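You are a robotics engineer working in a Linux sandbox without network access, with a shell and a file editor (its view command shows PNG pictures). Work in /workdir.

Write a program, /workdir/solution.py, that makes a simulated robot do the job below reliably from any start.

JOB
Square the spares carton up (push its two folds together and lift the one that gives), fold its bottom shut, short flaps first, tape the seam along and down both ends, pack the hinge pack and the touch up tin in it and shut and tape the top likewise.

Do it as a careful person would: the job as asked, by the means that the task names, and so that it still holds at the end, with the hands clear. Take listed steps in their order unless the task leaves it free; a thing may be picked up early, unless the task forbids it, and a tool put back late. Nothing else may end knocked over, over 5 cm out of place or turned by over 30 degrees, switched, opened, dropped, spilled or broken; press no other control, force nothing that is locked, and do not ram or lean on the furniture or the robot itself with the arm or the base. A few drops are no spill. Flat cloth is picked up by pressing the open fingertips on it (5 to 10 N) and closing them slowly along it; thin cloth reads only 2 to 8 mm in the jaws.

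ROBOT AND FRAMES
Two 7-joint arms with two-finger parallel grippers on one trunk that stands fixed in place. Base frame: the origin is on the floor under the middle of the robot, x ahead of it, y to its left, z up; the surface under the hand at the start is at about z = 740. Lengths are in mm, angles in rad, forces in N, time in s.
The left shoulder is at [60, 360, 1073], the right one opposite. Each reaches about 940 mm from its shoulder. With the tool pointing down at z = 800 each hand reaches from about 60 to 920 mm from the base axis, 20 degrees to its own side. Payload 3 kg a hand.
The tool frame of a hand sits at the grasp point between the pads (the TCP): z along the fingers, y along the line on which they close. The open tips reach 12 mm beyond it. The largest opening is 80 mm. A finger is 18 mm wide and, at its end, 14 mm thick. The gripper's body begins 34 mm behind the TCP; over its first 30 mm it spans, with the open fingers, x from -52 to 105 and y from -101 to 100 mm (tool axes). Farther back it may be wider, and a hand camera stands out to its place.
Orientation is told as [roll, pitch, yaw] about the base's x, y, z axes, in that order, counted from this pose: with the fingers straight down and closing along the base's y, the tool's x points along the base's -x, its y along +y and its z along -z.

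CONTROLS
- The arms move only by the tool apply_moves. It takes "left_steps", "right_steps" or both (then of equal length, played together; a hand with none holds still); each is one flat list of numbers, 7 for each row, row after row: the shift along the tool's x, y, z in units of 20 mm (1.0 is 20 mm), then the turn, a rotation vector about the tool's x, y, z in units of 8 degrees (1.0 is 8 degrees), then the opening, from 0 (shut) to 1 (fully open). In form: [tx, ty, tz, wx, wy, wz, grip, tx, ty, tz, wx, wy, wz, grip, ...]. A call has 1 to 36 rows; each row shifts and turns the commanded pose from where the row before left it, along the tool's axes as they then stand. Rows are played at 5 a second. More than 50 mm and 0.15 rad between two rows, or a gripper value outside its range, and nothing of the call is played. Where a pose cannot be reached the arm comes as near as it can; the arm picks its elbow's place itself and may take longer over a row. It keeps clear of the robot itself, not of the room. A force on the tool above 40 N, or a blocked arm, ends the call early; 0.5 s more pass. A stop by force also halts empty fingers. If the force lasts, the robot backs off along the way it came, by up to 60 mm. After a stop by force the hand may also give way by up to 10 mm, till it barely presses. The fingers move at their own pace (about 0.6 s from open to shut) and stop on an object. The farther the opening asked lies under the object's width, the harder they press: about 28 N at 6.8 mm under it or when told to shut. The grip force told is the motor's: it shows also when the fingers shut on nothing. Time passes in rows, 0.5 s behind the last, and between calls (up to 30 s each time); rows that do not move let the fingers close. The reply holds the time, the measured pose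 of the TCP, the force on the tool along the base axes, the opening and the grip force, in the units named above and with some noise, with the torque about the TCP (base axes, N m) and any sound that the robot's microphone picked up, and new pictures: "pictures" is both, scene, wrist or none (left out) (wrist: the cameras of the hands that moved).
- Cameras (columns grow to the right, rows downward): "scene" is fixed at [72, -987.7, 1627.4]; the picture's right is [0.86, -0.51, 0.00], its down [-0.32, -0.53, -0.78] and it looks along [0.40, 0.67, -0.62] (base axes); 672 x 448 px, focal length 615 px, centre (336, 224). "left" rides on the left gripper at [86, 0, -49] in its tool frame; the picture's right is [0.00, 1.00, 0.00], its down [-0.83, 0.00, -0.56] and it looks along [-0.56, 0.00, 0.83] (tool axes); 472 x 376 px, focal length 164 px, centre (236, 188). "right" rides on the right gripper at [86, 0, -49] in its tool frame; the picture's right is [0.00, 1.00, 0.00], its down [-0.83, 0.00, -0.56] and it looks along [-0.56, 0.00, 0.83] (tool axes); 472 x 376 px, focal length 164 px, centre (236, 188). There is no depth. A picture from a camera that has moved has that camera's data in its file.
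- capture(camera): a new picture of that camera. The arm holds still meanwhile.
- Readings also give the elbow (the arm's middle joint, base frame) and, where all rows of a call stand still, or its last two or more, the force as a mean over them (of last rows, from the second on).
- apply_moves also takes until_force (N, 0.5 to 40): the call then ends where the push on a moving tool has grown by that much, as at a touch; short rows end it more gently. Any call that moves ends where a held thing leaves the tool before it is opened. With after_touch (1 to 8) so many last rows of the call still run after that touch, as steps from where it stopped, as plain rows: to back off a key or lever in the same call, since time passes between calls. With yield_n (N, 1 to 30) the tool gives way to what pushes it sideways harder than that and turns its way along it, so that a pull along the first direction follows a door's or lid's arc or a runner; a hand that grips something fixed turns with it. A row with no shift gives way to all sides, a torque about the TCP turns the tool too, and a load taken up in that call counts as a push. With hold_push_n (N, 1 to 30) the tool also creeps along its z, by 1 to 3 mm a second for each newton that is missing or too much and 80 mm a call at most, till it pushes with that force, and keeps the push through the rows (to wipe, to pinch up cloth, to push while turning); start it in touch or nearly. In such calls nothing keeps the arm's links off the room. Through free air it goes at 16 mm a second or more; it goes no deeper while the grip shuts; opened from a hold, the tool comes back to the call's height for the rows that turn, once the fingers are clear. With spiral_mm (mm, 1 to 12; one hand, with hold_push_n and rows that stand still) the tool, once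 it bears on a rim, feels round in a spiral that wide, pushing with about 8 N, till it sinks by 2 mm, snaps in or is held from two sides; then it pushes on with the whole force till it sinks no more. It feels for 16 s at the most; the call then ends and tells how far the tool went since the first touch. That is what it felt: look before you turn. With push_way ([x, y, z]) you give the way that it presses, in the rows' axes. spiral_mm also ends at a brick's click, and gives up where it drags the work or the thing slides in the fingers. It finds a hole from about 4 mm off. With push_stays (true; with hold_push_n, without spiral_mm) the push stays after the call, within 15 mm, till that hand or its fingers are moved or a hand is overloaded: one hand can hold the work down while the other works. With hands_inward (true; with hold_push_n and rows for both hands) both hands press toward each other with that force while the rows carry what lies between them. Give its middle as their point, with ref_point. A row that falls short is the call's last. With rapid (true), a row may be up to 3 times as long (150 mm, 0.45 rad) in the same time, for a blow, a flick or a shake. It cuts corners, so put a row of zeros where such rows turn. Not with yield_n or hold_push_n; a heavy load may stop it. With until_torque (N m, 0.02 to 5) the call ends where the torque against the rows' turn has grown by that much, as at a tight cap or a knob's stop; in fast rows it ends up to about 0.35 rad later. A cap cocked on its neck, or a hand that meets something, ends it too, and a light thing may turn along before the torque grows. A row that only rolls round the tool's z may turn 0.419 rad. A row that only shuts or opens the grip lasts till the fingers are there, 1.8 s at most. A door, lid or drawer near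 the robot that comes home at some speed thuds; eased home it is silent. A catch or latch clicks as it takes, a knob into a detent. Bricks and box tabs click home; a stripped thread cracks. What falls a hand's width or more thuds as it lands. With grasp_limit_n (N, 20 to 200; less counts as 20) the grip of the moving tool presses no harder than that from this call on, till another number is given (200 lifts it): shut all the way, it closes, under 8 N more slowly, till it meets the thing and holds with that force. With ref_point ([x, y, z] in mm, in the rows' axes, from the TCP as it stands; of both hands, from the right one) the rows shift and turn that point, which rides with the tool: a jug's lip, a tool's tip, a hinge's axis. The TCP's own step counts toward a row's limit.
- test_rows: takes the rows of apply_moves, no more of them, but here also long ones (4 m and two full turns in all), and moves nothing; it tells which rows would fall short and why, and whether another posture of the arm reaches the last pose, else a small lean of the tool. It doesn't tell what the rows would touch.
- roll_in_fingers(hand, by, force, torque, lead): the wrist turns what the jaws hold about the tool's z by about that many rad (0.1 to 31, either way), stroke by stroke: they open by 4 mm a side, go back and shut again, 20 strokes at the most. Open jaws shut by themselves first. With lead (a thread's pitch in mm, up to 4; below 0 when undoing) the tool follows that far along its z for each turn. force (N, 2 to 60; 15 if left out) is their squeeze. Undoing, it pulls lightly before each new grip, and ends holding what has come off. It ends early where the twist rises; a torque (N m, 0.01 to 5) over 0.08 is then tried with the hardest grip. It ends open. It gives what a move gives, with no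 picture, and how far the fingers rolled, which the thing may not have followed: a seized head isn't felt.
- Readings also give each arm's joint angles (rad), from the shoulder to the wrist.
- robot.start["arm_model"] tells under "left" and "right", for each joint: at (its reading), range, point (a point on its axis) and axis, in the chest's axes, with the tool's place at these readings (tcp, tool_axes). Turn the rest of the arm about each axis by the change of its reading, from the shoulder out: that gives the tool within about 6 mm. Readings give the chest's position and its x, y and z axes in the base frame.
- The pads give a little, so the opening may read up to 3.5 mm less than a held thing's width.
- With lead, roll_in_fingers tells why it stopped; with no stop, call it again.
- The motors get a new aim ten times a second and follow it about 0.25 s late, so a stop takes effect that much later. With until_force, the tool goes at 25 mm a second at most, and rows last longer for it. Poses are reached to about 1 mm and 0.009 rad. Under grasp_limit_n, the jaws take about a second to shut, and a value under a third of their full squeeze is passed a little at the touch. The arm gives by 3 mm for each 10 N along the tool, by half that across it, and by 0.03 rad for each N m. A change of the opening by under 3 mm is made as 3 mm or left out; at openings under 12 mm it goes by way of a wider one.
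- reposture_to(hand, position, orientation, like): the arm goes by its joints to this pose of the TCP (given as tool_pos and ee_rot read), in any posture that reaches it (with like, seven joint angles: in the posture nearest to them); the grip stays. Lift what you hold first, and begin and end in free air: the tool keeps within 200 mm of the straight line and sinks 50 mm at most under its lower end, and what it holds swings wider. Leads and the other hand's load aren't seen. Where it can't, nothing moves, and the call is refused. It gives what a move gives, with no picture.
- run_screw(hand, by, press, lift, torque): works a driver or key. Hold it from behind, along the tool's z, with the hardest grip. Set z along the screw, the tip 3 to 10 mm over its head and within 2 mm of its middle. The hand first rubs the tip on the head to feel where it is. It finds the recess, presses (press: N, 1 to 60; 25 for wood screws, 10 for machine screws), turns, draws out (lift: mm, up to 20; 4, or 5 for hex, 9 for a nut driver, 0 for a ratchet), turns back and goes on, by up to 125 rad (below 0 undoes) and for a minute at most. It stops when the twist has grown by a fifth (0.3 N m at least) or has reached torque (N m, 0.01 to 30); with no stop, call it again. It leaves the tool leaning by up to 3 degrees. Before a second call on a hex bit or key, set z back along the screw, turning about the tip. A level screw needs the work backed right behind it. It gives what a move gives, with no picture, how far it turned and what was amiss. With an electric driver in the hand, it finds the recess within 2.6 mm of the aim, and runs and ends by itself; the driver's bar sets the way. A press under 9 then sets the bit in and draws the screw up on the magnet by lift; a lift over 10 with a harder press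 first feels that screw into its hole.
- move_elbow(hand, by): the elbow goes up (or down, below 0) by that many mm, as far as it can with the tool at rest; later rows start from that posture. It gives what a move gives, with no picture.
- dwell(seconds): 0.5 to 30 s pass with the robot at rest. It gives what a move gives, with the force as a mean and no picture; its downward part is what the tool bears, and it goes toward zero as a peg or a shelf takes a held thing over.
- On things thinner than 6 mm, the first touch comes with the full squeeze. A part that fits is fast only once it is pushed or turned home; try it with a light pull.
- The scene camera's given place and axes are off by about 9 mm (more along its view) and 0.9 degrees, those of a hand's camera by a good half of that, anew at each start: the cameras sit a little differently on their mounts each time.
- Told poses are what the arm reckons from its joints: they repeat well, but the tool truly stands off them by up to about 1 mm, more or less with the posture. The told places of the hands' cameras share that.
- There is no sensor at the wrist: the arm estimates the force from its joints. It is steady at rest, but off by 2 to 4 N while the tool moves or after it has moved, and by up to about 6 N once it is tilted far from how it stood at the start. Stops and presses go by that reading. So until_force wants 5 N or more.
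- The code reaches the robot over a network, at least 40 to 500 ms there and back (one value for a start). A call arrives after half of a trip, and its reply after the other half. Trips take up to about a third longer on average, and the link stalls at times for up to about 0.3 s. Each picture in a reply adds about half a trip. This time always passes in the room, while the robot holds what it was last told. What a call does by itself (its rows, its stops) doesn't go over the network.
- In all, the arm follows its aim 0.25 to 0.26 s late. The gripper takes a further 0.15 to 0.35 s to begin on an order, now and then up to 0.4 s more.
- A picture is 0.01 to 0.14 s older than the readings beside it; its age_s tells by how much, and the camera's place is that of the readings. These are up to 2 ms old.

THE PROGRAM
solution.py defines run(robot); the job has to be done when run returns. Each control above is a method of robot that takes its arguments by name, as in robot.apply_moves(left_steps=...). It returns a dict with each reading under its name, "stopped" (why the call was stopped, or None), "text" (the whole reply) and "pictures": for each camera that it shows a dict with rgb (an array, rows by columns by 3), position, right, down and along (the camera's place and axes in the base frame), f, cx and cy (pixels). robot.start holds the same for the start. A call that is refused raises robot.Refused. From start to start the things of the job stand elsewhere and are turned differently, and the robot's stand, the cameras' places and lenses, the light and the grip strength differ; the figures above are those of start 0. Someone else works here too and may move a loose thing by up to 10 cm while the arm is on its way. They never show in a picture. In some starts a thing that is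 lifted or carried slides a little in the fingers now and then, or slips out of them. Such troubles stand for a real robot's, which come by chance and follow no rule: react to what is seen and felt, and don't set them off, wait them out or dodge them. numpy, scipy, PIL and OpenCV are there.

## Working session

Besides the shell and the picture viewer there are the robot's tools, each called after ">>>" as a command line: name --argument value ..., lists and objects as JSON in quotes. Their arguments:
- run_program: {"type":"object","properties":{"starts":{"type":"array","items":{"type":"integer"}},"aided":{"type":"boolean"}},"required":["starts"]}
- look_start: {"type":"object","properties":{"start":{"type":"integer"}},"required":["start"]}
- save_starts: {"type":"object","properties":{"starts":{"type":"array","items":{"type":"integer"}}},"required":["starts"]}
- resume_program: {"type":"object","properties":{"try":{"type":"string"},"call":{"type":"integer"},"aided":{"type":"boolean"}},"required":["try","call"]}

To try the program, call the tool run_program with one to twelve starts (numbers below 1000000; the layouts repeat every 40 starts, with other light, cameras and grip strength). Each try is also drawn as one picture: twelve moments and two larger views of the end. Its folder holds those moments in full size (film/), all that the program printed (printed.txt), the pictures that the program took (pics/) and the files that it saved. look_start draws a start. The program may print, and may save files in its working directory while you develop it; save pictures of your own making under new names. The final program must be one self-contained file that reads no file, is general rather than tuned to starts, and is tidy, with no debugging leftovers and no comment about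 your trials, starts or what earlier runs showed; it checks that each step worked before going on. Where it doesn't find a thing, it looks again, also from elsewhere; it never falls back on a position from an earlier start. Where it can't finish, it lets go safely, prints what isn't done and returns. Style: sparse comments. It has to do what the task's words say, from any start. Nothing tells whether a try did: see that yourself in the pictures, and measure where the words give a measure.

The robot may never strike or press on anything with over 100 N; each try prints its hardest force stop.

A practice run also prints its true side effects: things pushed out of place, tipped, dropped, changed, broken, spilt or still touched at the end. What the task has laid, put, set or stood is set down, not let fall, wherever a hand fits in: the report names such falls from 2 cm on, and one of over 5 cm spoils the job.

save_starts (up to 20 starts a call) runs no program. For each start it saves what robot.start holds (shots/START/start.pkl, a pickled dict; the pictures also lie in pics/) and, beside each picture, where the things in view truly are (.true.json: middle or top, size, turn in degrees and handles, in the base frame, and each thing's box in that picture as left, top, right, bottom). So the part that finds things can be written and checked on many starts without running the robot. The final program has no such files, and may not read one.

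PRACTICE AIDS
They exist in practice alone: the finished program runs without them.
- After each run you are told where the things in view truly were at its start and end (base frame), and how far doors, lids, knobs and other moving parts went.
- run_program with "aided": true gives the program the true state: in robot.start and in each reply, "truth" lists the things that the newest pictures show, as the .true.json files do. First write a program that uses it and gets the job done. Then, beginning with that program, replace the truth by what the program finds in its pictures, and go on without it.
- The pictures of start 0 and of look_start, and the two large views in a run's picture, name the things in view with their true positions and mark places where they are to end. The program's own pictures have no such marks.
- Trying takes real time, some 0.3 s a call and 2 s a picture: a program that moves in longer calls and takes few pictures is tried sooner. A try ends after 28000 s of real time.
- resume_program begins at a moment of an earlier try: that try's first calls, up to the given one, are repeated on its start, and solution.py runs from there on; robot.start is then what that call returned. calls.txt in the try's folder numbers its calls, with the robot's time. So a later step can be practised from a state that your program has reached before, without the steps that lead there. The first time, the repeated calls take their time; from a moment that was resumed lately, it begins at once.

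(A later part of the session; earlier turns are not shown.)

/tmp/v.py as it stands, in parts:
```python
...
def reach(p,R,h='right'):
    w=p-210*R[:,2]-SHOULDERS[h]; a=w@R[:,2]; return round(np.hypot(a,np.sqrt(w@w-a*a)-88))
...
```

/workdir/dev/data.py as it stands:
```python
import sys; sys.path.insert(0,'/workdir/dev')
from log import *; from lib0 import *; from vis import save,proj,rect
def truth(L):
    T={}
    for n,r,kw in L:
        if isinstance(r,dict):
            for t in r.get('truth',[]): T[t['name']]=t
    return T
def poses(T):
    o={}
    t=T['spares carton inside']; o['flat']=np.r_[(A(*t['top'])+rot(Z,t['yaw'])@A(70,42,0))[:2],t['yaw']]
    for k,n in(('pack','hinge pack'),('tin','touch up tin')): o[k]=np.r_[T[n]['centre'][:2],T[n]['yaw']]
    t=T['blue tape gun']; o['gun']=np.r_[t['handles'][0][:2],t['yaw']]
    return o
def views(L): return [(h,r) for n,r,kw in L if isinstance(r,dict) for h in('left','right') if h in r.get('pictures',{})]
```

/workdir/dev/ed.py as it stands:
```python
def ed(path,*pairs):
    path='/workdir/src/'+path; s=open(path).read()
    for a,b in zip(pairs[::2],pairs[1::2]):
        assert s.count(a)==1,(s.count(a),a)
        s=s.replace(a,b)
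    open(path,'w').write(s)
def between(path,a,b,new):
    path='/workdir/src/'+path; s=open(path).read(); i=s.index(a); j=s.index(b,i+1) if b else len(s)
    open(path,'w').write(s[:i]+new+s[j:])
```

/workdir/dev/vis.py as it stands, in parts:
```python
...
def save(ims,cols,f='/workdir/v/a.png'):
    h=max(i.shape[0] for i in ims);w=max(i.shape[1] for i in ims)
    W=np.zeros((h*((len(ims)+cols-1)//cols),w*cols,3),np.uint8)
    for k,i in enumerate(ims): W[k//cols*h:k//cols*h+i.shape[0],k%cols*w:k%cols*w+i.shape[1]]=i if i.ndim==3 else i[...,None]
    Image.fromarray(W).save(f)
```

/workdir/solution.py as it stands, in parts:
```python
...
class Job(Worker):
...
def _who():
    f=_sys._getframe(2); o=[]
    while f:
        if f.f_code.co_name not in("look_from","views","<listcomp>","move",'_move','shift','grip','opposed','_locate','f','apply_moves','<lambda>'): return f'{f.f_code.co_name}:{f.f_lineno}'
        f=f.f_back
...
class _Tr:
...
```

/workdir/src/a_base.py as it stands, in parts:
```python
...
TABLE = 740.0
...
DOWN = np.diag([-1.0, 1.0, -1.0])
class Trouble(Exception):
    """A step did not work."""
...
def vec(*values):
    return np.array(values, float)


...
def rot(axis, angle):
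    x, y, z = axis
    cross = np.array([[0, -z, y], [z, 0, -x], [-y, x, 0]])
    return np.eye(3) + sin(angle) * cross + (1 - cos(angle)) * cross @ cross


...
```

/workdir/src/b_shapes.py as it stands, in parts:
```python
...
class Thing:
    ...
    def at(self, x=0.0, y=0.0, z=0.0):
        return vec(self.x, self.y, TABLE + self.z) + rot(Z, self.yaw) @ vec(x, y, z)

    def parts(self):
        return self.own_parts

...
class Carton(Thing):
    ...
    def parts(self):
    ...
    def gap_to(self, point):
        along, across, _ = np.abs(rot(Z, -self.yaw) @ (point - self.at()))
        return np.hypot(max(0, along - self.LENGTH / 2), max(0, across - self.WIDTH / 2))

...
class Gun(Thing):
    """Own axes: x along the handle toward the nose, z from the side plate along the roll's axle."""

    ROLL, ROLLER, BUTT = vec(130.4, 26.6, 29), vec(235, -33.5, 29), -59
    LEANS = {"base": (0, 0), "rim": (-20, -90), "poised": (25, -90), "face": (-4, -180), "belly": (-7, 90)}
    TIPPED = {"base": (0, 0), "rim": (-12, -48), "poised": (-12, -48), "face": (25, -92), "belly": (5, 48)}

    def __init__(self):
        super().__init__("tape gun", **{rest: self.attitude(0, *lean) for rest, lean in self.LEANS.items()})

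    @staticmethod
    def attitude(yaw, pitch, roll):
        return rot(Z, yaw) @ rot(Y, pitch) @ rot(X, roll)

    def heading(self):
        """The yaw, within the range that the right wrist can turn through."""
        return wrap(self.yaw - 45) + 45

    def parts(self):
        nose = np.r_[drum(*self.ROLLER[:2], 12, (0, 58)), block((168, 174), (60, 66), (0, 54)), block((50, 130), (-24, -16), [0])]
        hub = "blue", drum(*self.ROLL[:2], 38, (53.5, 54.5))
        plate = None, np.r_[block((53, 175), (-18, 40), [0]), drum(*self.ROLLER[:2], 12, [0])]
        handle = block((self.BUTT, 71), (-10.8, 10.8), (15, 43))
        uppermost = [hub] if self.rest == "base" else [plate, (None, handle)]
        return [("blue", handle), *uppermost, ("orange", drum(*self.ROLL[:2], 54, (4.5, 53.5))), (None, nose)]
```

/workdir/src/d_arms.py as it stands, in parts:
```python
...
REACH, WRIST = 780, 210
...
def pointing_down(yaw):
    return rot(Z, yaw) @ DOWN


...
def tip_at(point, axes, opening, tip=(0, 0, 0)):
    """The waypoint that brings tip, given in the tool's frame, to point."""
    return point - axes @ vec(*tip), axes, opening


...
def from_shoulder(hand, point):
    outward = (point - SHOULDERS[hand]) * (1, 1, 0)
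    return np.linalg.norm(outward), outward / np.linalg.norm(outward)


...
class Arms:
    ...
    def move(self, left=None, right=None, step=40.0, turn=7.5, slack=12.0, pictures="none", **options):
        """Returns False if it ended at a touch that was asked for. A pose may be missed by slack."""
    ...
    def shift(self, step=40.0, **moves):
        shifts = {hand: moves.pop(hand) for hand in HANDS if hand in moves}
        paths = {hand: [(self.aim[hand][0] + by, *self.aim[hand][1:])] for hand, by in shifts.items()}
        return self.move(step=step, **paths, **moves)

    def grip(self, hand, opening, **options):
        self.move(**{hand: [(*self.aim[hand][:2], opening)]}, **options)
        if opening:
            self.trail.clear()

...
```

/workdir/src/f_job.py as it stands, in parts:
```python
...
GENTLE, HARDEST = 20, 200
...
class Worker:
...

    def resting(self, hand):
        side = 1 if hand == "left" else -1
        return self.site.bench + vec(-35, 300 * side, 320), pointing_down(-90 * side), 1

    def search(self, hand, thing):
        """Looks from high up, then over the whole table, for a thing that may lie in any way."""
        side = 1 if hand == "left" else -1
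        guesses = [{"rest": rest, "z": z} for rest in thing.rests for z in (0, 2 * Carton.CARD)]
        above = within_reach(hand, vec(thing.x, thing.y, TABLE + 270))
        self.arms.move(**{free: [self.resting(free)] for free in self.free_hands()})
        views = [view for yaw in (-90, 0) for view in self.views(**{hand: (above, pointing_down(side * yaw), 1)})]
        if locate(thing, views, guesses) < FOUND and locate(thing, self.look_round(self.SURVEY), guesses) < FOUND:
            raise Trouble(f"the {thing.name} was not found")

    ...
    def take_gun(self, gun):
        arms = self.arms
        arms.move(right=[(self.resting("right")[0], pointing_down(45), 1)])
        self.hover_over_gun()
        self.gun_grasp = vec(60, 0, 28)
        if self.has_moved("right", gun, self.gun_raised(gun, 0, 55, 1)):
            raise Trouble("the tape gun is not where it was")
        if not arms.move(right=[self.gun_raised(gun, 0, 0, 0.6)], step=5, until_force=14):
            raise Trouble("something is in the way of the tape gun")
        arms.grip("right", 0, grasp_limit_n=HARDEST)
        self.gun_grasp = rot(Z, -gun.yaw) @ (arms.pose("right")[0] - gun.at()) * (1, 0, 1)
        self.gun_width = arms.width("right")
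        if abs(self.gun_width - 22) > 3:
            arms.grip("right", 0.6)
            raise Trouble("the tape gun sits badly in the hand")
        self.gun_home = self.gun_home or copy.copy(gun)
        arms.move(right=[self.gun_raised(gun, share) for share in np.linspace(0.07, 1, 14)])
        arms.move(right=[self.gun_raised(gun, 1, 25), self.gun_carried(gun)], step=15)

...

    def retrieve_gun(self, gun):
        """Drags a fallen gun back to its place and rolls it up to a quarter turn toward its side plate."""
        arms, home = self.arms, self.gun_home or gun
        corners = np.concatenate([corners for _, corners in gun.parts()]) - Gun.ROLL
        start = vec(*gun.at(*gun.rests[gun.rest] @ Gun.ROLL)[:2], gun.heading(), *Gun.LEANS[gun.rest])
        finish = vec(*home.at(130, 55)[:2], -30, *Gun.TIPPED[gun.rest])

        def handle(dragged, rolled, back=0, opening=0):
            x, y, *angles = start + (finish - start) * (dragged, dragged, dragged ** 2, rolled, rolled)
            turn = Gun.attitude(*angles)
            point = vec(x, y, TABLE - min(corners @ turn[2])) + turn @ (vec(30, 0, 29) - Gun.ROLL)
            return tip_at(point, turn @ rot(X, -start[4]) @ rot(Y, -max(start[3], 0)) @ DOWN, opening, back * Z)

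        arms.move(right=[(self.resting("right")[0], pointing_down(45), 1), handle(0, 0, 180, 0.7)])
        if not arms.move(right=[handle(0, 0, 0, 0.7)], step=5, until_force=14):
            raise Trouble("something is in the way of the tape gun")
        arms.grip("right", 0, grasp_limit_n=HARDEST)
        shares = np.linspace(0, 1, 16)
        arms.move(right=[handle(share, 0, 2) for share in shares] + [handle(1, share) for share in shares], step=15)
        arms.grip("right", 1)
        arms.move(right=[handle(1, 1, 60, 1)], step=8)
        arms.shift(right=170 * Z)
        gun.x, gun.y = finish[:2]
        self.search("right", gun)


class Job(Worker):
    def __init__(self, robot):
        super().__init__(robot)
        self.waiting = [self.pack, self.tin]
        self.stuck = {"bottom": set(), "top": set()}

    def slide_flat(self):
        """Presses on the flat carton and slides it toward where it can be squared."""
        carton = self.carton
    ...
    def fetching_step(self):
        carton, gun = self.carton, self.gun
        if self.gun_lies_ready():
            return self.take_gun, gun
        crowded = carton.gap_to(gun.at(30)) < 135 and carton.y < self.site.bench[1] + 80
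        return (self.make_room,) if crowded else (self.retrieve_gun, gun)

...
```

```bash
cd /workdir && cat src/c_eyes.py src/e_site.py
```

```text
# ---------------------------------------------------------------- seeing

FAINT, FOUND, SURE = 0.35, 0.5, 0.75


def sample(image, points):
    flat = points.reshape(-1, 2).astype(np.float32)
    rows = -(-len(flat) // 1024)
    grid = np.resize(flat, (rows, 1024, 2))
    values = cv2.remap(image, grid, None, cv2.INTER_LINEAR)
    return values.reshape(rows * 1024, -1)[:len(flat)].reshape(points.shape[:-1] + image.shape[2:])


def chroma(rgb):
    logs = np.log(cv2.GaussianBlur(rgb, (0, 0), 0.8) + 6)
    return logs[..., 0] - logs[..., 1], logs[..., 1] - logs[..., 2]


def fill(image, points, value):
    hull = cv2.convexHull(np.round(np.clip(points, -4000, 4000) * 16).astype(np.int32))
    cv2.fillConvexPoly(image, hull, value, shift=4)


class Camera:
    """What is learnt about one hand's camera: how it sits, and the table's tint in it."""

    SPREAD = {"dx": 3.0, "dy": 3.0, "dz": 5.0, "rx": 0.35, "ry": 0.35, "rz": 0.35}

    def __init__(self):
        self.dx = self.dy = self.dz = self.rx = self.ry = self.rz = 0.0
        self.tint = None


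class View:
    def __init__(self, camera, picture, hand_solids):
        self.camera, self.rgb = camera, picture["rgb"].astype(np.float32)
        self.place = vec(*picture["position"])
        self.axes = np.array([picture["right"], picture["down"], picture["along"]])
        self.focus, self.centre = picture["f"], vec(picture["cx"], picture["cy"]) - 0.5
        self.clear = np.zeros(self.rgb.shape[:2], np.float32)
        self.clear[2:-2, 2:-2] = 1
        for corners in hand_solids:
            fill(self.clear, self.project(corners), 0)

    def project(self, points):
        c = self.camera
        rx, ry, rz = np.radians([c.rx, c.ry, c.rz])
        local = ((points - self.place) @ self.axes.T - (c.dx, c.dy, c.dz)) @ [[1, -rz, ry], [rz, 1, -rx], [-ry, rx, 1]]
        return self.centre + self.focus * local[..., :2] / np.maximum(local[..., 2:], 1)

    def colours(self):
        a, b = (channel - tint for channel, tint in zip(chroma(self.rgb), self.camera.tint))
        yellowish = ramp(b - a, 0.0, 0.12) * ramp(b, 0.15, 0.28)
        a = np.where(self.rgb[..., 0] > 245, np.maximum(a, 0.35 * ramp(b, 0, 0.08)), a)
        warm = ramp(a, 0.12, 0.26)
        yellow = warm * yellowish
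        purple = warm * ramp(b, -0.12, -0.24)
        table = ramp(np.hypot(a, 0.6 * b), 0.13, 0.06)
        card = warm * ramp(b, 0.0, 0.08) * ramp(b - a, 0.2, 0.08)
        blue = ramp(b, -0.14, -0.28) * ramp(a, 0.25, 0.1)
        glare = warm * ramp(self.rgb[..., 0], 190, 230)
        colours = {"table": table, "card": card, "blue": blue, "pack": np.maximum(yellow, purple),
                   "orange": np.maximum(ramp(a, 0.2, 0.4) * ramp(b, 0.12, 0.28), glare),
                   "tin": (1 - table) * ramp(a, 0.34, 0.26) * ramp(b, 0.1, 0.02) * ramp(b, -0.35, -0.25)}
        return {name: share.astype(np.float32) for name, share in colours.items()}

    def outline(self, solids):
        """Points on the outline: (corner, next corner, fraction, outward normal, part) of each."""
        pixels = [self.project(corners) for _, corners in solids]
        starts = np.cumsum([0] + [len(p) for p in pixels])
        rings = [start + cv2.convexHull(p.astype(np.float32), returnPoints=False)[:, 0]
                 for start, p in zip(starts, pixels)]
        pixels = np.concatenate(pixels)
        first, second = np.concatenate(rings), np.concatenate([np.roll(ring, -1) for ring in rings])
        part = np.repeat(np.arange(len(rings)), [len(ring) for ring in rings])
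        run = pixels[second] - pixels[first]
        length = np.linalg.norm(run, axis=1) + 1e-9
        normal = np.c_[run[:, 1], -run[:, 0]] / length[:, None]
        way = np.r_[0, np.cumsum(np.minimum(length, 400))]
        edge, fraction = np.divmod(np.interp(np.arange(1, way[-1], 3), way, np.arange(len(way))), 1)
        edge = edge.astype(int)
        outside = pixels[first[edge]] + fraction[:, None] * run[edge] + 0.3 * normal[edge]
        keep = np.ones(len(edge), bool)
        colour = np.array([str(name) for name, _ in solids])
        hides = (colour[part[edge], None] == colour) | (colour == "None")
        for probe in (outside, outside + 2.5 * normal[edge]):
            beyond = probe @ normal.T - (normal * pixels[first]).sum(1)
            within = np.maximum.reduceat(beyond, np.searchsorted(part, np.arange(len(rings))), axis=1) < 0
            keep &= ~(within & hides).any(1)
        keep &= (colour[part[edge]] != "None") & (sample(self.clear, outside) > 0.99)
        edge = edge[keep]
        return first[edge], second[edge], fraction[keep, None], normal[edge], colour[part[edge]]

    def edges(self, points, normal, colour, reach):
        """How far along each normal the colour ends, and how plainly."""
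        steps = np.arange(-reach - 3, reach + 4)
        lines = points[:, None] + steps[:, None] * normal[:, None]
        share = np.zeros(lines.shape[:2])
        for name in set(colour):
            share[colour == name] = sample(self.colours[name], lines[colour == name])
        share = share - 0.5 * sample(self.colours["table"], lines)
        windows = np.lib.stride_tricks.sliding_window_view
        drop = windows(share, 7, axis=1) @ vec(1, 1, 1, 0, -1, -1, -1) / 4.5
        drop *= windows(sample(self.clear, lines), 7, axis=1).min(2)
        best = np.argmax(drop * (1 - 0.3 * np.abs(steps[3:-3]) / reach), axis=1)
        offset, plain = steps[3:-3][best], ramp(drop[np.arange(len(best)), best], 0.25, 0.6)
        fine = np.linspace(-2.5, 2.5, 11)
        rgb = sample(self.rgb, points[:, None] + (offset[:, None] + fine)[..., None] * normal[:, None])
        span = rgb[:, 0] - rgb[:, -1]
        inner = np.einsum("nkc,nc->nk", rgb - rgb[:, -1:], span) / ((span ** 2).sum(1)[:, None] + 1)
        return offset - 2.75 + 0.5 * np.clip(inner, 0, 1).sum(1), plain


def fit(things, figures, views, reaches=(14, 8, 4, 2, 2)):
    """Adjusts figures, as (owner, name, spread), till the outlines of things lie on those seen.

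    Returns, for each thing, the share of its outline that was found in place.
    """
    def corners():
        return [np.concatenate([c for _, c in thing.solids()]) for thing in things]

    def misfit(points):
        return np.concatenate([((view.project(points[k][i]) * (1 - s) + view.project(points[k][j]) * s - found)
                                * normal).sum(1) for k, view, i, j, s, normal, found in matches])

    def assign(values):
        for (owner, name, _), value in zip(figures, values):
            setattr(owner, name, float(value))

    prior = values = vec(*[getattr(owner, name) for owner, name, _ in figures])
    stiffness = np.diag([1 / spread ** 2 for _, _, spread in figures])
    for reach in reaches:
        matches, plain, labels, points = [], [], [], corners()
        for k, thing in enumerate(things):
            solids = thing.solids()
            for view in views:
                i, j, s, normal, colour = view.outline(solids)
                if len(i):
                    pixels = view.project(points[k][i]) * (1 - s) + view.project(points[k][j]) * s
                    offset, plainness = view.edges(pixels, normal, colour, reach)
                    matches.append((k, view, i, j, s, normal, pixels + offset[:, None] * normal))
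                    plain.extend(plainness)
                    labels.extend(colour)
        if not matches:
            return [0.0] * len(things)
        error, slopes = misfit(points), []
        for step, (owner, _, _) in zip(0.1 * np.eye(len(values)), figures):
            assign(values + step)
            slopes.append((misfit(corners() if owner in things else points) - error) / 0.1)
        slopes, plain, labels = map(np.array, (slopes, plain, labels))
        change, rest = np.zeros(len(values)), error
        for scale in (reach, reach / 2, reach / 3, reach / 3):
            weighted = slopes * plain / (1 + (rest / scale) ** 2) ** 2
            change = -np.linalg.solve(weighted @ slopes.T + stiffness, weighted @ error + stiffness @ (values - prior))
            rest = error + change @ slopes
        values = values + change
        assign(values)
    good = (np.abs(rest) < 1.5) & (plain > 0.3)
    return [min(good[labels == colour].sum() / (5 + (labels == colour).sum()) for colour, _ in thing.shape() if colour)
            for thing in things]


class Plan:
    """Maps of the table as seen from above; rows run along x, columns along y."""

    CELL = 5.0
    POINTS = np.dstack(np.meshgrid(np.arange(350, 1080, CELL), np.arange(-850, 700, CELL), [TABLE], indexing="ij"))

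    def __init__(self, views):
        self.views = views

    def share(self, colour, height):
        total, count = 0.0, 0.1
        for view in self.views:
            pixels = view.project(self.POINTS + height * Z)
            total, count = total + sample(view.colours[colour] * view.clear, pixels), count + sample(view.clear, pixels)
        return total / count

    @classmethod
    def cells(cls, points):
        return (points - cls.POINTS[0, 0])[..., 1::-1] / cls.CELL

    @classmethod
    def covered(cls, solids, margin=0.0):
        image = np.zeros(cls.POINTS.shape[:2], np.uint8)
        for corners in solids:
            fill(image, cls.cells(corners), 1)
        return cls.room(image == 0) <= margin

    @classmethod
    def room(cls, free):
        """Distance to the nearest place that is not free; below zero inside of such places."""
        inside, outside = (cv2.distanceTransform(m.astype(np.uint8), cv2.DIST_L2, 5) for m in (free, ~free))
        return np.clip(inside - outside, -200, 200) * cls.CELL

    @classmethod
    def stamp(cls, solids, yaw=0.0):
        image = np.zeros((101, 101), np.uint8)
        for corners in solids:
            fill(image, (corners @ rot(Z, yaw).T)[:, 1::-1] / cls.CELL + 50, 1)
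        return image

    @classmethod
    def distance(cls, place):
        return np.linalg.norm((cls.POINTS - place)[..., :2], axis=2)

    def likely_places(self, thing, count=4):
        parts = [part for part in thing.shape() if part[0]]
        if len({colour for colour, _ in parts}) == 1:
            parts = [(parts[0][0], np.concatenate([corners for _, corners in parts]))]
        yaws = np.arange(0, thing.period, 7.5)
        scores = np.zeros((len(yaws),) + self.POINTS.shape[:2])
        for colour, corners in parts:
            height = 0.9 * corners[:, 2].max()
            own = self.share(colour, height)
            around = self.share("table", height) - own
            for score, yaw in zip(scores, yaws):
                foot = self.stamp([corners], yaw)
                rim = cv2.dilate(foot, np.ones((9, 9))) - foot
                score += cv2.filter2D(own, -1, foot / foot.sum()) + cv2.filter2D(around, -1, rim / rim.sum()) / 2
        scores[:, np.min([self.distance(view.place) for view in self.views], axis=0) > 350] = -1
        for turned in itertools.islice(itertools.cycle((25, 360)), 2 * count):
            turn, row, column = np.unravel_index(np.argmax(scores), scores.shape)
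            place = self.POINTS[row, column]
            yield {"x": place[0], "y": place[1], "yaw": thing.yaw + wrap(yaws[turn] - thing.yaw, thing.period)}
            alike = np.abs(wrap(yaws - yaws[turn], thing.period)) < turned
            scores[alike[:, None, None] & (self.distance(place) < 40)] = -1


def pose_figures(thing, **others):
    return [(thing, name, spread) for name, spread in {"x": 50, "y": 50, "yaw": 20, **others}.items()]


def locate(thing, views, guesses=(), **others):
    """Fits the thing as it is expected, else as in the guesses, else wherever it might be. Returns how well it fits."""
    before, results = dict(vars(thing)), []

    def elsewhere():
        for guess in ({}, *guesses):
            vars(thing).update({**before, **guess})
            yield from [{**guess, **place} for place in Plan(views).likely_places(thing)]

    for trials in ([{}], guesses, elsewhere()):
        for trial in trials:
            vars(thing).update({**before, **trial})
            results.append((fit([thing], pose_figures(thing, **others), views)[0], dict(vars(thing))))
        quality, found = max(results, key=lambda result: result[0])
        if quality >= SURE:
            break
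    vars(thing).update(found if quality >= FOUND else before)
    return quality


def learn_tint(camera, views):
    spots = block(np.arange(480, 900, 8), np.arange(-500, 500, 8), [TABLE])
    tints = []
    for view in views:
        pixels = view.project(spots)
        tints.append(sample(np.dstack(chroma(view.rgb)), pixels)[sample(view.clear, pixels) > 0.99])
    tints = np.concatenate(tints)
    camera.tint = np.median(tints[tints[:, 0] < np.median(tints[:, 0])], axis=0)
    for _ in range(3):
        camera.tint = np.median(tints[np.linalg.norm(tints - camera.tint, axis=1) < 0.08], axis=0)


def slots_show(carton, views):
    """How dark the flat carton is where the slots between its upper flaps should be."""
    spots = np.array([[carton.at(-30 + aside, end * out, 11) for aside in (-14, -2, 0, 2, 14)]
                      for end in (1, -1) for out in range(56, 110, 6)])
    total = 0.0
    for view in views:
        pixels = view.project(spots)
        light = sample(view.rgb, pixels).sum(2) + 1
        dip = 1 - light[:, 1:4].min(1) / light[:, [0, 4]].min(1)
        total += dip @ (sample(view.clear * view.colours["card"], pixels)[:, [0, 4]].min(1))
    return total


# ---------------------------------------------------------------- room on the table

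class Site:
    """Chooses where the carton is turned, squared and worked on, and where the contents wait."""

    FINGERS = [block((-12, 12), (-58, 58), [0])]
    BODY = [block((-31, 31), (-101, 101), [0]), block((-109, 52), (-20, 20), [0])]

    def __init__(self, views, carton, gun, contents):
        plan = Plan(views)
        shares = np.percentile(plan.share("table", 0)[:, np.abs(Plan.POINTS[0, :, 1]) < 450], 70, axis=1)
        front = Plan.POINTS[np.argmax(shares > 0.5), 0, 0]
        solid = (plan.share("table", 2) < 0.3) & (plan.share("table", 12) < 0.3)
        solid &= ~Plan.covered([c for thing in (carton, *contents) for _, c in thing.solids()], 12)
        solid = cv2.morphologyEx(solid.astype(np.uint8), cv2.MORPH_OPEN, np.ones((3, 3), np.uint8)) > 0
        self.bare = ~solid & ~Plan.covered([corners for _, corners in gun.solids()])
        self.standing = ~self.bare & (Plan.POINTS[..., 0] > front + 10)
        self.tall = self.standing & (plan.share("table", 62) < 0.3)

        gun_side = max(corners[:, 1].max() for _, corners in gun.solids())
        self.bench = vec(max(595, front + 80), max(-35, gun_side + 245), TABLE)
        self.squaring = vec(630, max(-100, gun_side + 295), TABLE)

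        flat = block((-170, 170), (-118, 118), [0])
        turning = [flat @ rot(Z, -90 + share * wrap(carton.yaw + 90)).T for share in np.linspace(1, 0, 25)]
        sweep = cv2.dilate(Plan.stamp(turning), np.ones((7, 7), np.uint8)).astype(np.float32)
        cost = 20 * cv2.filter2D(self.standing.astype(np.float32), -1, sweep) + 1000 * (Plan.POINTS[..., 0] < max(550, front + 65))
        cost += Plan.distance(carton.at()) + 1.1 * Plan.distance(self.squaring)
        for hand, side in zip(HANDS, (1, -1)):
            cost += 1000 * (Plan.distance(SHOULDERS[hand] - (55, 78 * side, 0)) > REACH - 30)
        self.pivot = Plan.POINTS[np.unravel_index(np.argmin(cost), cost.shape)]

        ways = [np.r_[turning[0] + carton.at(), turning[0] + self.pivot],
                np.r_[turning[-1] + self.pivot, turning[-1] + self.squaring]]
        self.needed = Plan.covered(ways + [corners + self.pivot for corners in turning], 15) | Plan.covered([
            self.squaring + block((-125, 125), (-250, 250), [0]), self.squaring + block((-40, 40), (-325, 325), [0]),
            self.bench + block((-300, 195), (-200, 200), [0]), self.bench + block((-55, 95), (-250, 250), [0])])

    def hand_room(self, yaw, neighbour, leaning):
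        """How far a hand that points down at this yaw stays from other things, for each place."""
        low = self.standing | Plan.covered([corners for _, corners in neighbour.solids()])
        return np.minimum(cv2.erode(Plan.room(~low), Plan.stamp(self.FINGERS, yaw)),
                          cv2.erode(Plan.room(~(low if leaning else self.tall)), Plan.stamp(self.BODY, yaw)))

    def best_yaw(self, thing, neighbour):
        cell, leaning = tuple(np.round(Plan.cells(thing.at())).astype(int)[::-1]), self.far_off(thing)
        return max(range(-40, 0, 15) if leaning else range(-160, 21, 15),
                   key=lambda yaw: min(self.hand_room(yaw, neighbour, leaning)[cell], 20) - abs(yaw + 70 - 45 * leaning) / 20)

    def in_the_way(self, thing):
        return (self.needed & Plan.covered([corners for _, corners in thing.solids()])).any()

    @staticmethod
    def far_off(thing):
        return from_shoulder("left", thing.at())[0] > REACH + 12

    def waiting_place(self, thing, neighbour, hold):
        """Where to set the thing aside, and the yaw of the hand there."""
        wrist = (hold[0] - WRIST * hold[1][:, 2]) * (1, 1, 0)
        other = Plan.covered([corners for _, corners in neighbour.solids()], 20)
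        room = Plan.room(self.bare & ~self.needed & ~other)
        options = []
        for yaw in (-135, -90, -45, 0):
            own = cv2.erode(room, Plan.stamp([corners for _, corners in thing.shape()], yaw + 90))
            merit = np.minimum(own, self.hand_room(yaw, neighbour, self.far_off(thing)))
            merit = np.minimum(merit, 22) - Plan.distance(thing.at()) / 40
            stretch = np.maximum(Plan.distance(SHOULDERS["left"]), Plan.distance(SHOULDERS["left"] - rot(Z, yaw) @ wrist) + 15)
            merit[(stretch > REACH) | (Plan.POINTS[..., 1] < self.bench[1])] = -np.inf
            cell = np.unravel_index(np.argmax(merit), merit.shape)
            options.append((merit[cell], yaw, Plan.POINTS[cell]))
        _, yaw, place = max(options, key=lambda option: option[0])
        return place, yaw
```

```bash
cd /workdir
python3 - <<'E'
from PIL import Image
import glob
ims=[]
for s in (21,10,23,32):
    f=sorted(glob.glob(f'/workdir/runs/065_start{s}/film/*.png'))[-1]; im=Image.open(f); print(im.size); ims.append(im)
w,h=ims[0].size
M=Image.new('RGB',(2*w,2*h))
for i,im in enumerate(ims): M.paste(im,((i%2)*w,(i//2)*h))
M.save('/workdir/v/m.png')
E
```

```text
(640, 400)
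(640, 400)
(640, 400)
(640, 400)
```

View /workdir/v/m.png

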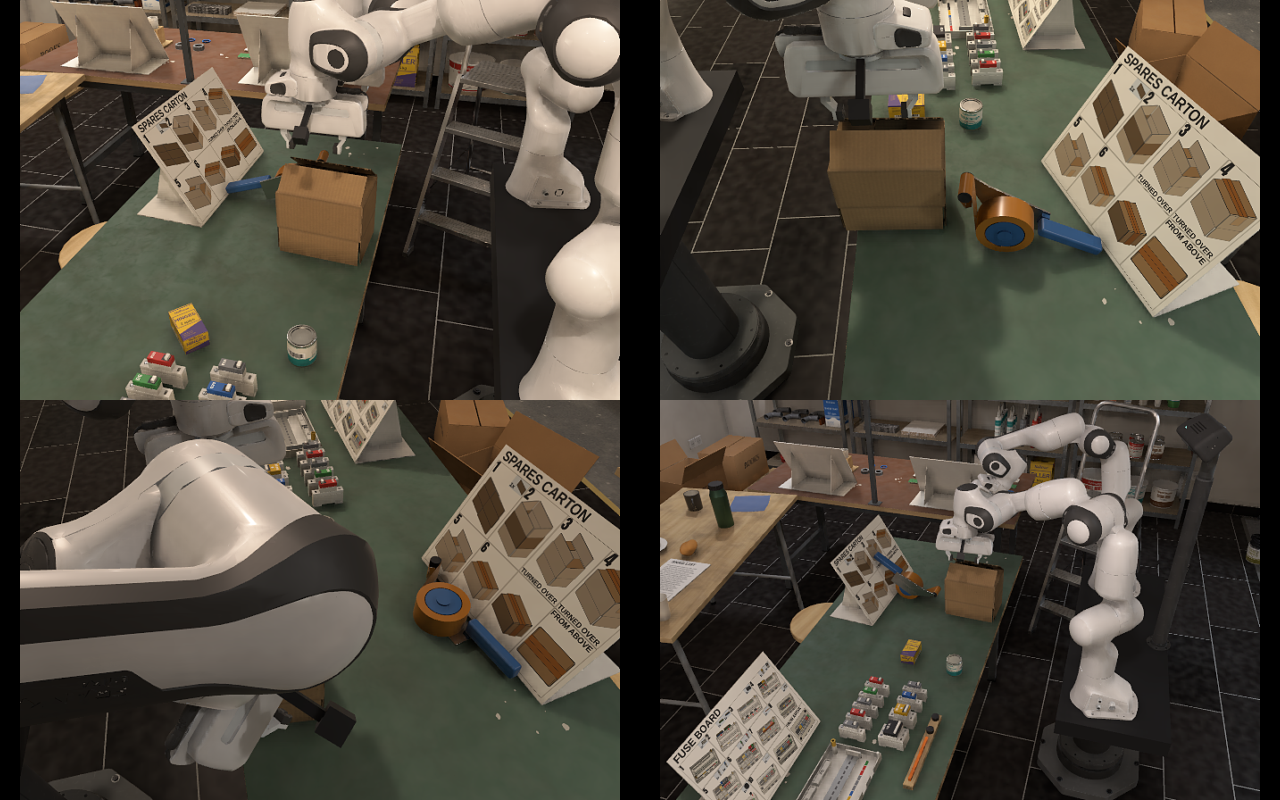

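```bash
cd /workdir && cat dev/ed.py dev/build.sh dev/mock.py | head -120
```

```text
def ed(path,*pairs):
    path='/workdir/src/'+path; s=open(path).read()
    for a,b in zip(pairs[::2],pairs[1::2]):
        assert s.count(a)==1,(s.count(a),a)
        s=s.replace(a,b)
    open(path,'w').write(s)
def between(path,a,b,new):
    path='/workdir/src/'+path; s=open(path).read(); i=s.index(a); j=s.index(b,i+1) if b else len(s)
    open(path,'w').write(s[:i]+new+s[j:])
# usage: build.sh [final | run# to replay from]
cd /workdir
cat src/*.py > solution.py
[ "$1" = final ] && exit
src=$( [ -n "$1" ] && ls -d /workdir/runs/$1* )
cat dev/trace.py >> solution.py; echo "_SRC='$src/log.pkl'" >> solution.py; cat dev/rec.py >> solution.py; echo $src
python3 -c "import ast;ast.parse(open('solution.py').read())"
# smoke test: python3 dev/mock.py [run dirs glob] ; kinematic mock with injected stops
exec(open('/workdir/dev/t.py').read())
import random,io,os
real_locate=locate; real_fit=fit
class Mock:
    class Refused(Exception): pass
    def __init__(s,L,p):
        s.L=[r for n,r,kw in L]; s.start=s.L[0]; s.n=0; s.p=p; s.job=None; s.worst=collections.defaultdict(int)
        s.P={h:[vec(*s.start[h+'_tool_pos']),Rotation.from_euler('xyz',s.start[h+'_ee_rot']).as_matrix()@DOWN,1] for h in HANDS}; s.w={h:80 for h in HANDS}; s.f={h:0 for h in HANDS}
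    def apply_moves(s,pictures='none',**kw):
        s.n+=1; f=sys._getframe(); names={}
        while f: names[f.f_code.co_name]=f; f=f.f_back
        hs=[h for h in HANDS if h+'_steps' in kw]; assert hs and len({len(kw[h+'_steps']) for h in hs})==1
        N=len(kw[hs[0]+'_steps'])//7; assert 1<=N<=36; stop=None
        if s.n>5 and random.random()<s.p:
            N=random.randint(1,N); stop=f'stopped in row {N} ({hs[0]} hand): '+random.choice(['the held thing left the tool','the force on the tool passed its limit'])
        for h in hs:
            for r in np.reshape(kw[h+'_steps'],(-1,7))[:N]:
                assert np.linalg.norm(r[:3])*20<=50 and np.radians(np.linalg.norm(r[3:6])*8)<=.15 and 0<=r[6]<=1,r
                p,R,o=s.P[h]; s.P[h]=[p+R@r[:3]*20,R@Rotation.from_rotvec(r[3:6]*8,degrees=True).as_matrix(),r[6]]
                p,R,_=s.P[h]; w=p-210*R[:,2]-SHOULDERS[h]; a=w@R[:,2]; d=np.hypot(a,np.sqrt(max(0,w@w-a*a))-88)
                k=[n for n in names if hasattr(Job,n) or n=="run"][0]; s.worst[k]=max(s.worst[k],round(d))
                if r[6]>0: s.w[h],s.f[h]=80*r[6],0
                elif o>0: s.w[h],s.f[h]=(22 if h=='right' else names['pick'].f_locals['thing'].size()[0] if 'pick' in names else 3.4),20
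        if stop and 'left the' in stop: s.f[hs[0]]=0
        if s.n<=5: return s.L[s.n]
        r=dict(stopped=stop,text='heard: rip, snap\n'+(stop or ''),pictures={h:s.L[1]['pictures'][h] for h in hs} if pictures!='none' else {})
        for h in HANDS:
            r.update({h+'_tool_pos':s.P[h][0],h+'_ee_rot':Rotation.from_matrix(s.P[h][1]@DOWN).as_euler('xyz'),h+'_gripper_width':s.w[h],h+'_grasp_force':s.f[h],h+'_wrist_force':[0,10*s.n*(h=='left'),0],h+'_joint angles':[0,0,random.random()*.7,0,0,0,0]})
        s.last=r; return r
    def reposture_to(s,**kw): return s.last
import warnings; warnings.simplefilter('ignore')
def go(L,p):
    global locate,fit
    m=Mock(L,p)
    locate=lambda t,v,g=(),**o: real_locate(t,v,g,**o) if m.n<=5 else (.9 if random.random()>3*p else .1)
    fit=lambda *a: real_fit(*a) if m.n<=5 else [.9]
    o=io.StringIO()
    with contextlib.redirect_stdout(o): run(m)
    return m.n,{k:v for k,v in m.worst.items() if v>int(os.environ.get("W",700))},o.getvalue().strip().split('\n')[-1][:70]
D=[d for a in sys.argv[1:] or ['049_start15'] for d in sorted(glob.glob('/workdir/runs/'+a+'*'))]
for d in D: L=load(d)[:6]; print(d[-11:],*go(L,0))
for k in range(int(os.environ.get("N",4))): random.seed(k); print(*go(L,.02)[::2])
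```

```bash
cd /workdir && python3 - <<'E'
exec(open('dev/ed.py').read())
ed('b_shapes.py',
'''    ROLL, ROLLER, BUTT = vec(130.4, 26.6, 29), vec(235, -33.5, 29), -59
''','''    HANDLE, ROLL, ROLLER, BUTT = vec(30, 0, 29), vec(130.4, 26.6, 29), vec(235, -33.5, 29), -59
''',
'''    def heading(self):''','''    def under(self, point):
        """The place on the table under a point given in its own axes."""
        return self.at(*(self.rests[self.rest] @ point)[:2])

    def heading(self):''')
ed('f_job.py',
'''    def resting(self, hand):
        side = 1 if hand == "left" else -1
        return self.site.bench + vec(-35, 300 * side, 320), pointing_down(-90 * side), 1
''','''    def resting(self, hand, yaw=90):
        side = 1 if hand == "left" else -1
        return self.site.bench + vec(-35, 300 * side, 320), pointing_down(-yaw * side), 1
''',
'''{free: [self.resting(free)] for free''','''{free: [self.resting(free, 45)] for free''',
'''        arms.move(right=[(self.resting("right")[0], pointing_down(45), 1)])
''','''        arms.move(right=[self.resting("right", 45)])
''',
'''carton.gap_to(gun.at(30)) < 135''','''carton.gap_to(gun.under(self.gun_hold())) < 135''')
between('f_job.py','    def retrieve_gun','class Job','''    def gun_hold(self):
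        """Where to take a fallen gun: by its roller if the handle points away, out of reach."""
        handle, roller = (from_shoulder("right", self.gun.under(point))[0] for point in (Gun.HANDLE, Gun.ROLLER))
        return Gun.ROLLER if handle > max(roller + 100, REACH - 90) else Gun.HANDLE

    def retrieve_gun(self, gun):
        """Drags a fallen gun back to its place; by its handle, it is also rolled up to a quarter turn toward its side plate."""
        arms, home, hold = self.arms, self.gun_home or gun, self.gun_hold()
        corners = np.concatenate([corners for _, corners in gun.parts()]) - Gun.ROLL
        pitch, roll = Gun.LEANS[gun.rest]
        start = vec(*gun.under(Gun.ROLL)[:2], gun.heading(), pitch, roll)
        if hold is Gun.HANDLE:
            finish, lean = vec(*home.at(130, 55)[:2], -30, *Gun.TIPPED[gun.rest]), max(pitch, 0)
        else:
            finish, lean = vec(*home.at(100, 130)[:2], 80, pitch, roll), pitch

        def held(dragged, rolled, back=0, opening=0):
            x, y, *angles = start + (finish - start) * (dragged, dragged, dragged ** 2, rolled, rolled)
            turn = Gun.attitude(*angles)
            point = vec(x, y, TABLE - min(corners @ turn[2])) + turn @ (hold - Gun.ROLL)
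            return tip_at(point, turn @ rot(X, -roll) @ rot(Y, -lean) @ DOWN, opening, back * Z)

        arms.move(right=[self.resting("right", 45), held(0, 0, TABLE + 240 - held(0, 0)[0][2], 1)])
        if not arms.move(right=[held(0, 0, 0, 1)], step=5, until_force=14):
            raise Trouble("something is in the way of the tape gun")
        arms.grip("right", 0, grasp_limit_n=HARDEST)
        shares = np.linspace(0, 1, 16)
        arms.move(right=[held(share, 0, 2) for share in shares] + [held(1, share) for share in shares], step=15)
        arms.grip("right", 1)
        arms.move(right=[held(1, 1, 60, 1)], step=8)
        arms.shift(right=(TABLE + 280 - arms.aim["right"][0][2]) * Z)
        gun.x, gun.y = finish[:2]
        self.search("right", gun)


''')
E
python3 - <<'E'
exec(open('/workdir/dev/t.py').read())
def q(R): return Rotation.from_matrix(R).as_quat()
# continuity check: resting(45) -> down(-10) -> raised -> pitches
path=[pointing_down(45),pointing_down(-10),Gun.attitude(-25,25,60)@DOWN]+[rot(Y,p)@rot(X,90)@DOWN for p in (40,60,100,113,86,20)]
q0=prev=q(path[0])
for R in path[1:]:
    c=q(R); c=c*np.sign(c@prev); prev=c; print(round(np.degrees(2*np.arccos(c@q0))))
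E
```

```text
55
102
117
129
155
164
146
107
```

```bash
cd /workdir && cat > dev/hook_far.py <<'E'

# dev only: lets the gun go once on the way to the far end; ends after the bottom is taped
import random as _rnd
_H=dict(n=0)
_tr0=_Tr.__getattr__
def _ga(s,name):
    g=_tr0(s,name)
    def f(**kw):
        if name=='apply_moves' and _H['n']==0 and 'right_steps' in kw and 'left_steps' not in kw and 'draw_tape' in _who() and len(kw['right_steps'])>70:
            rows=np.reshape(kw['right_steps'],(-1,7)); _H['n']+=1; _rnd.seed(int(rows[0,0]*1e5))
            k=len(rows)-_rnd.randint(4,13); print('DROP',_who(),k,'of',len(rows))
            g(**{**kw,'right_steps':[float(v) for v in rows[:k].ravel()]})
            r=dict(g(**{**kw,'right_steps':[0,0,0,0,0,0,.42]*5+[0,0,0,0,0,0,.75]*5+[0]*7*5})); r['stopped']=f'stopped in row {k} (right hand): the held thing left the tool'; r['text']+='\n'+r['stopped']
            return r
        return g(**kw)
    return f
_Tr.__getattr__=_ga
_ns0=Job.next_step
def _ns(self):
    p=_ns0(self)
    if p:
        print('STEP',p[0].__name__,self.gun.rest,vec(self.gun.x,self.gun.y,self.gun.yaw))
        if p[0]==self.lay_on_end: raise Trouble('TEST OVER')
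    return p
Job.next_step=_ns
E
sh dev/build.sh && N=2 python3 dev/mock.py && cat dev/hook_far.py >> solution.py
```

```text
049_start15 289 {'views': 711, 'pick': 711, 'set_aside': 706, 'turn_seam_ahead': 712} The carton is packed, and shut and taped at both ends.
365 Stopped, as the step 'retrieve gun' does not work. Still to do: shut a
197 Stopped, as the step 'retrieve gun' does not work. Still to do: shut a
```

```bash
cd /workdir && tail -5 solution.py && ls -d runs/06[56]* | head -20
```

```text
    if p:
        print('STEP',p[0].__name__,self.gun.rest,vec(self.gun.x,self.gun.y,self.gun.yaw))
        if p[0]==self.lay_on_end: raise Trouble('TEST OVER')
    return p
Job.next_step=_ns
runs/065_start10
runs/065_start15
runs/065_start21
runs/065_start23
runs/065_start3
runs/065_start30
runs/065_start32
runs/065_start40
```

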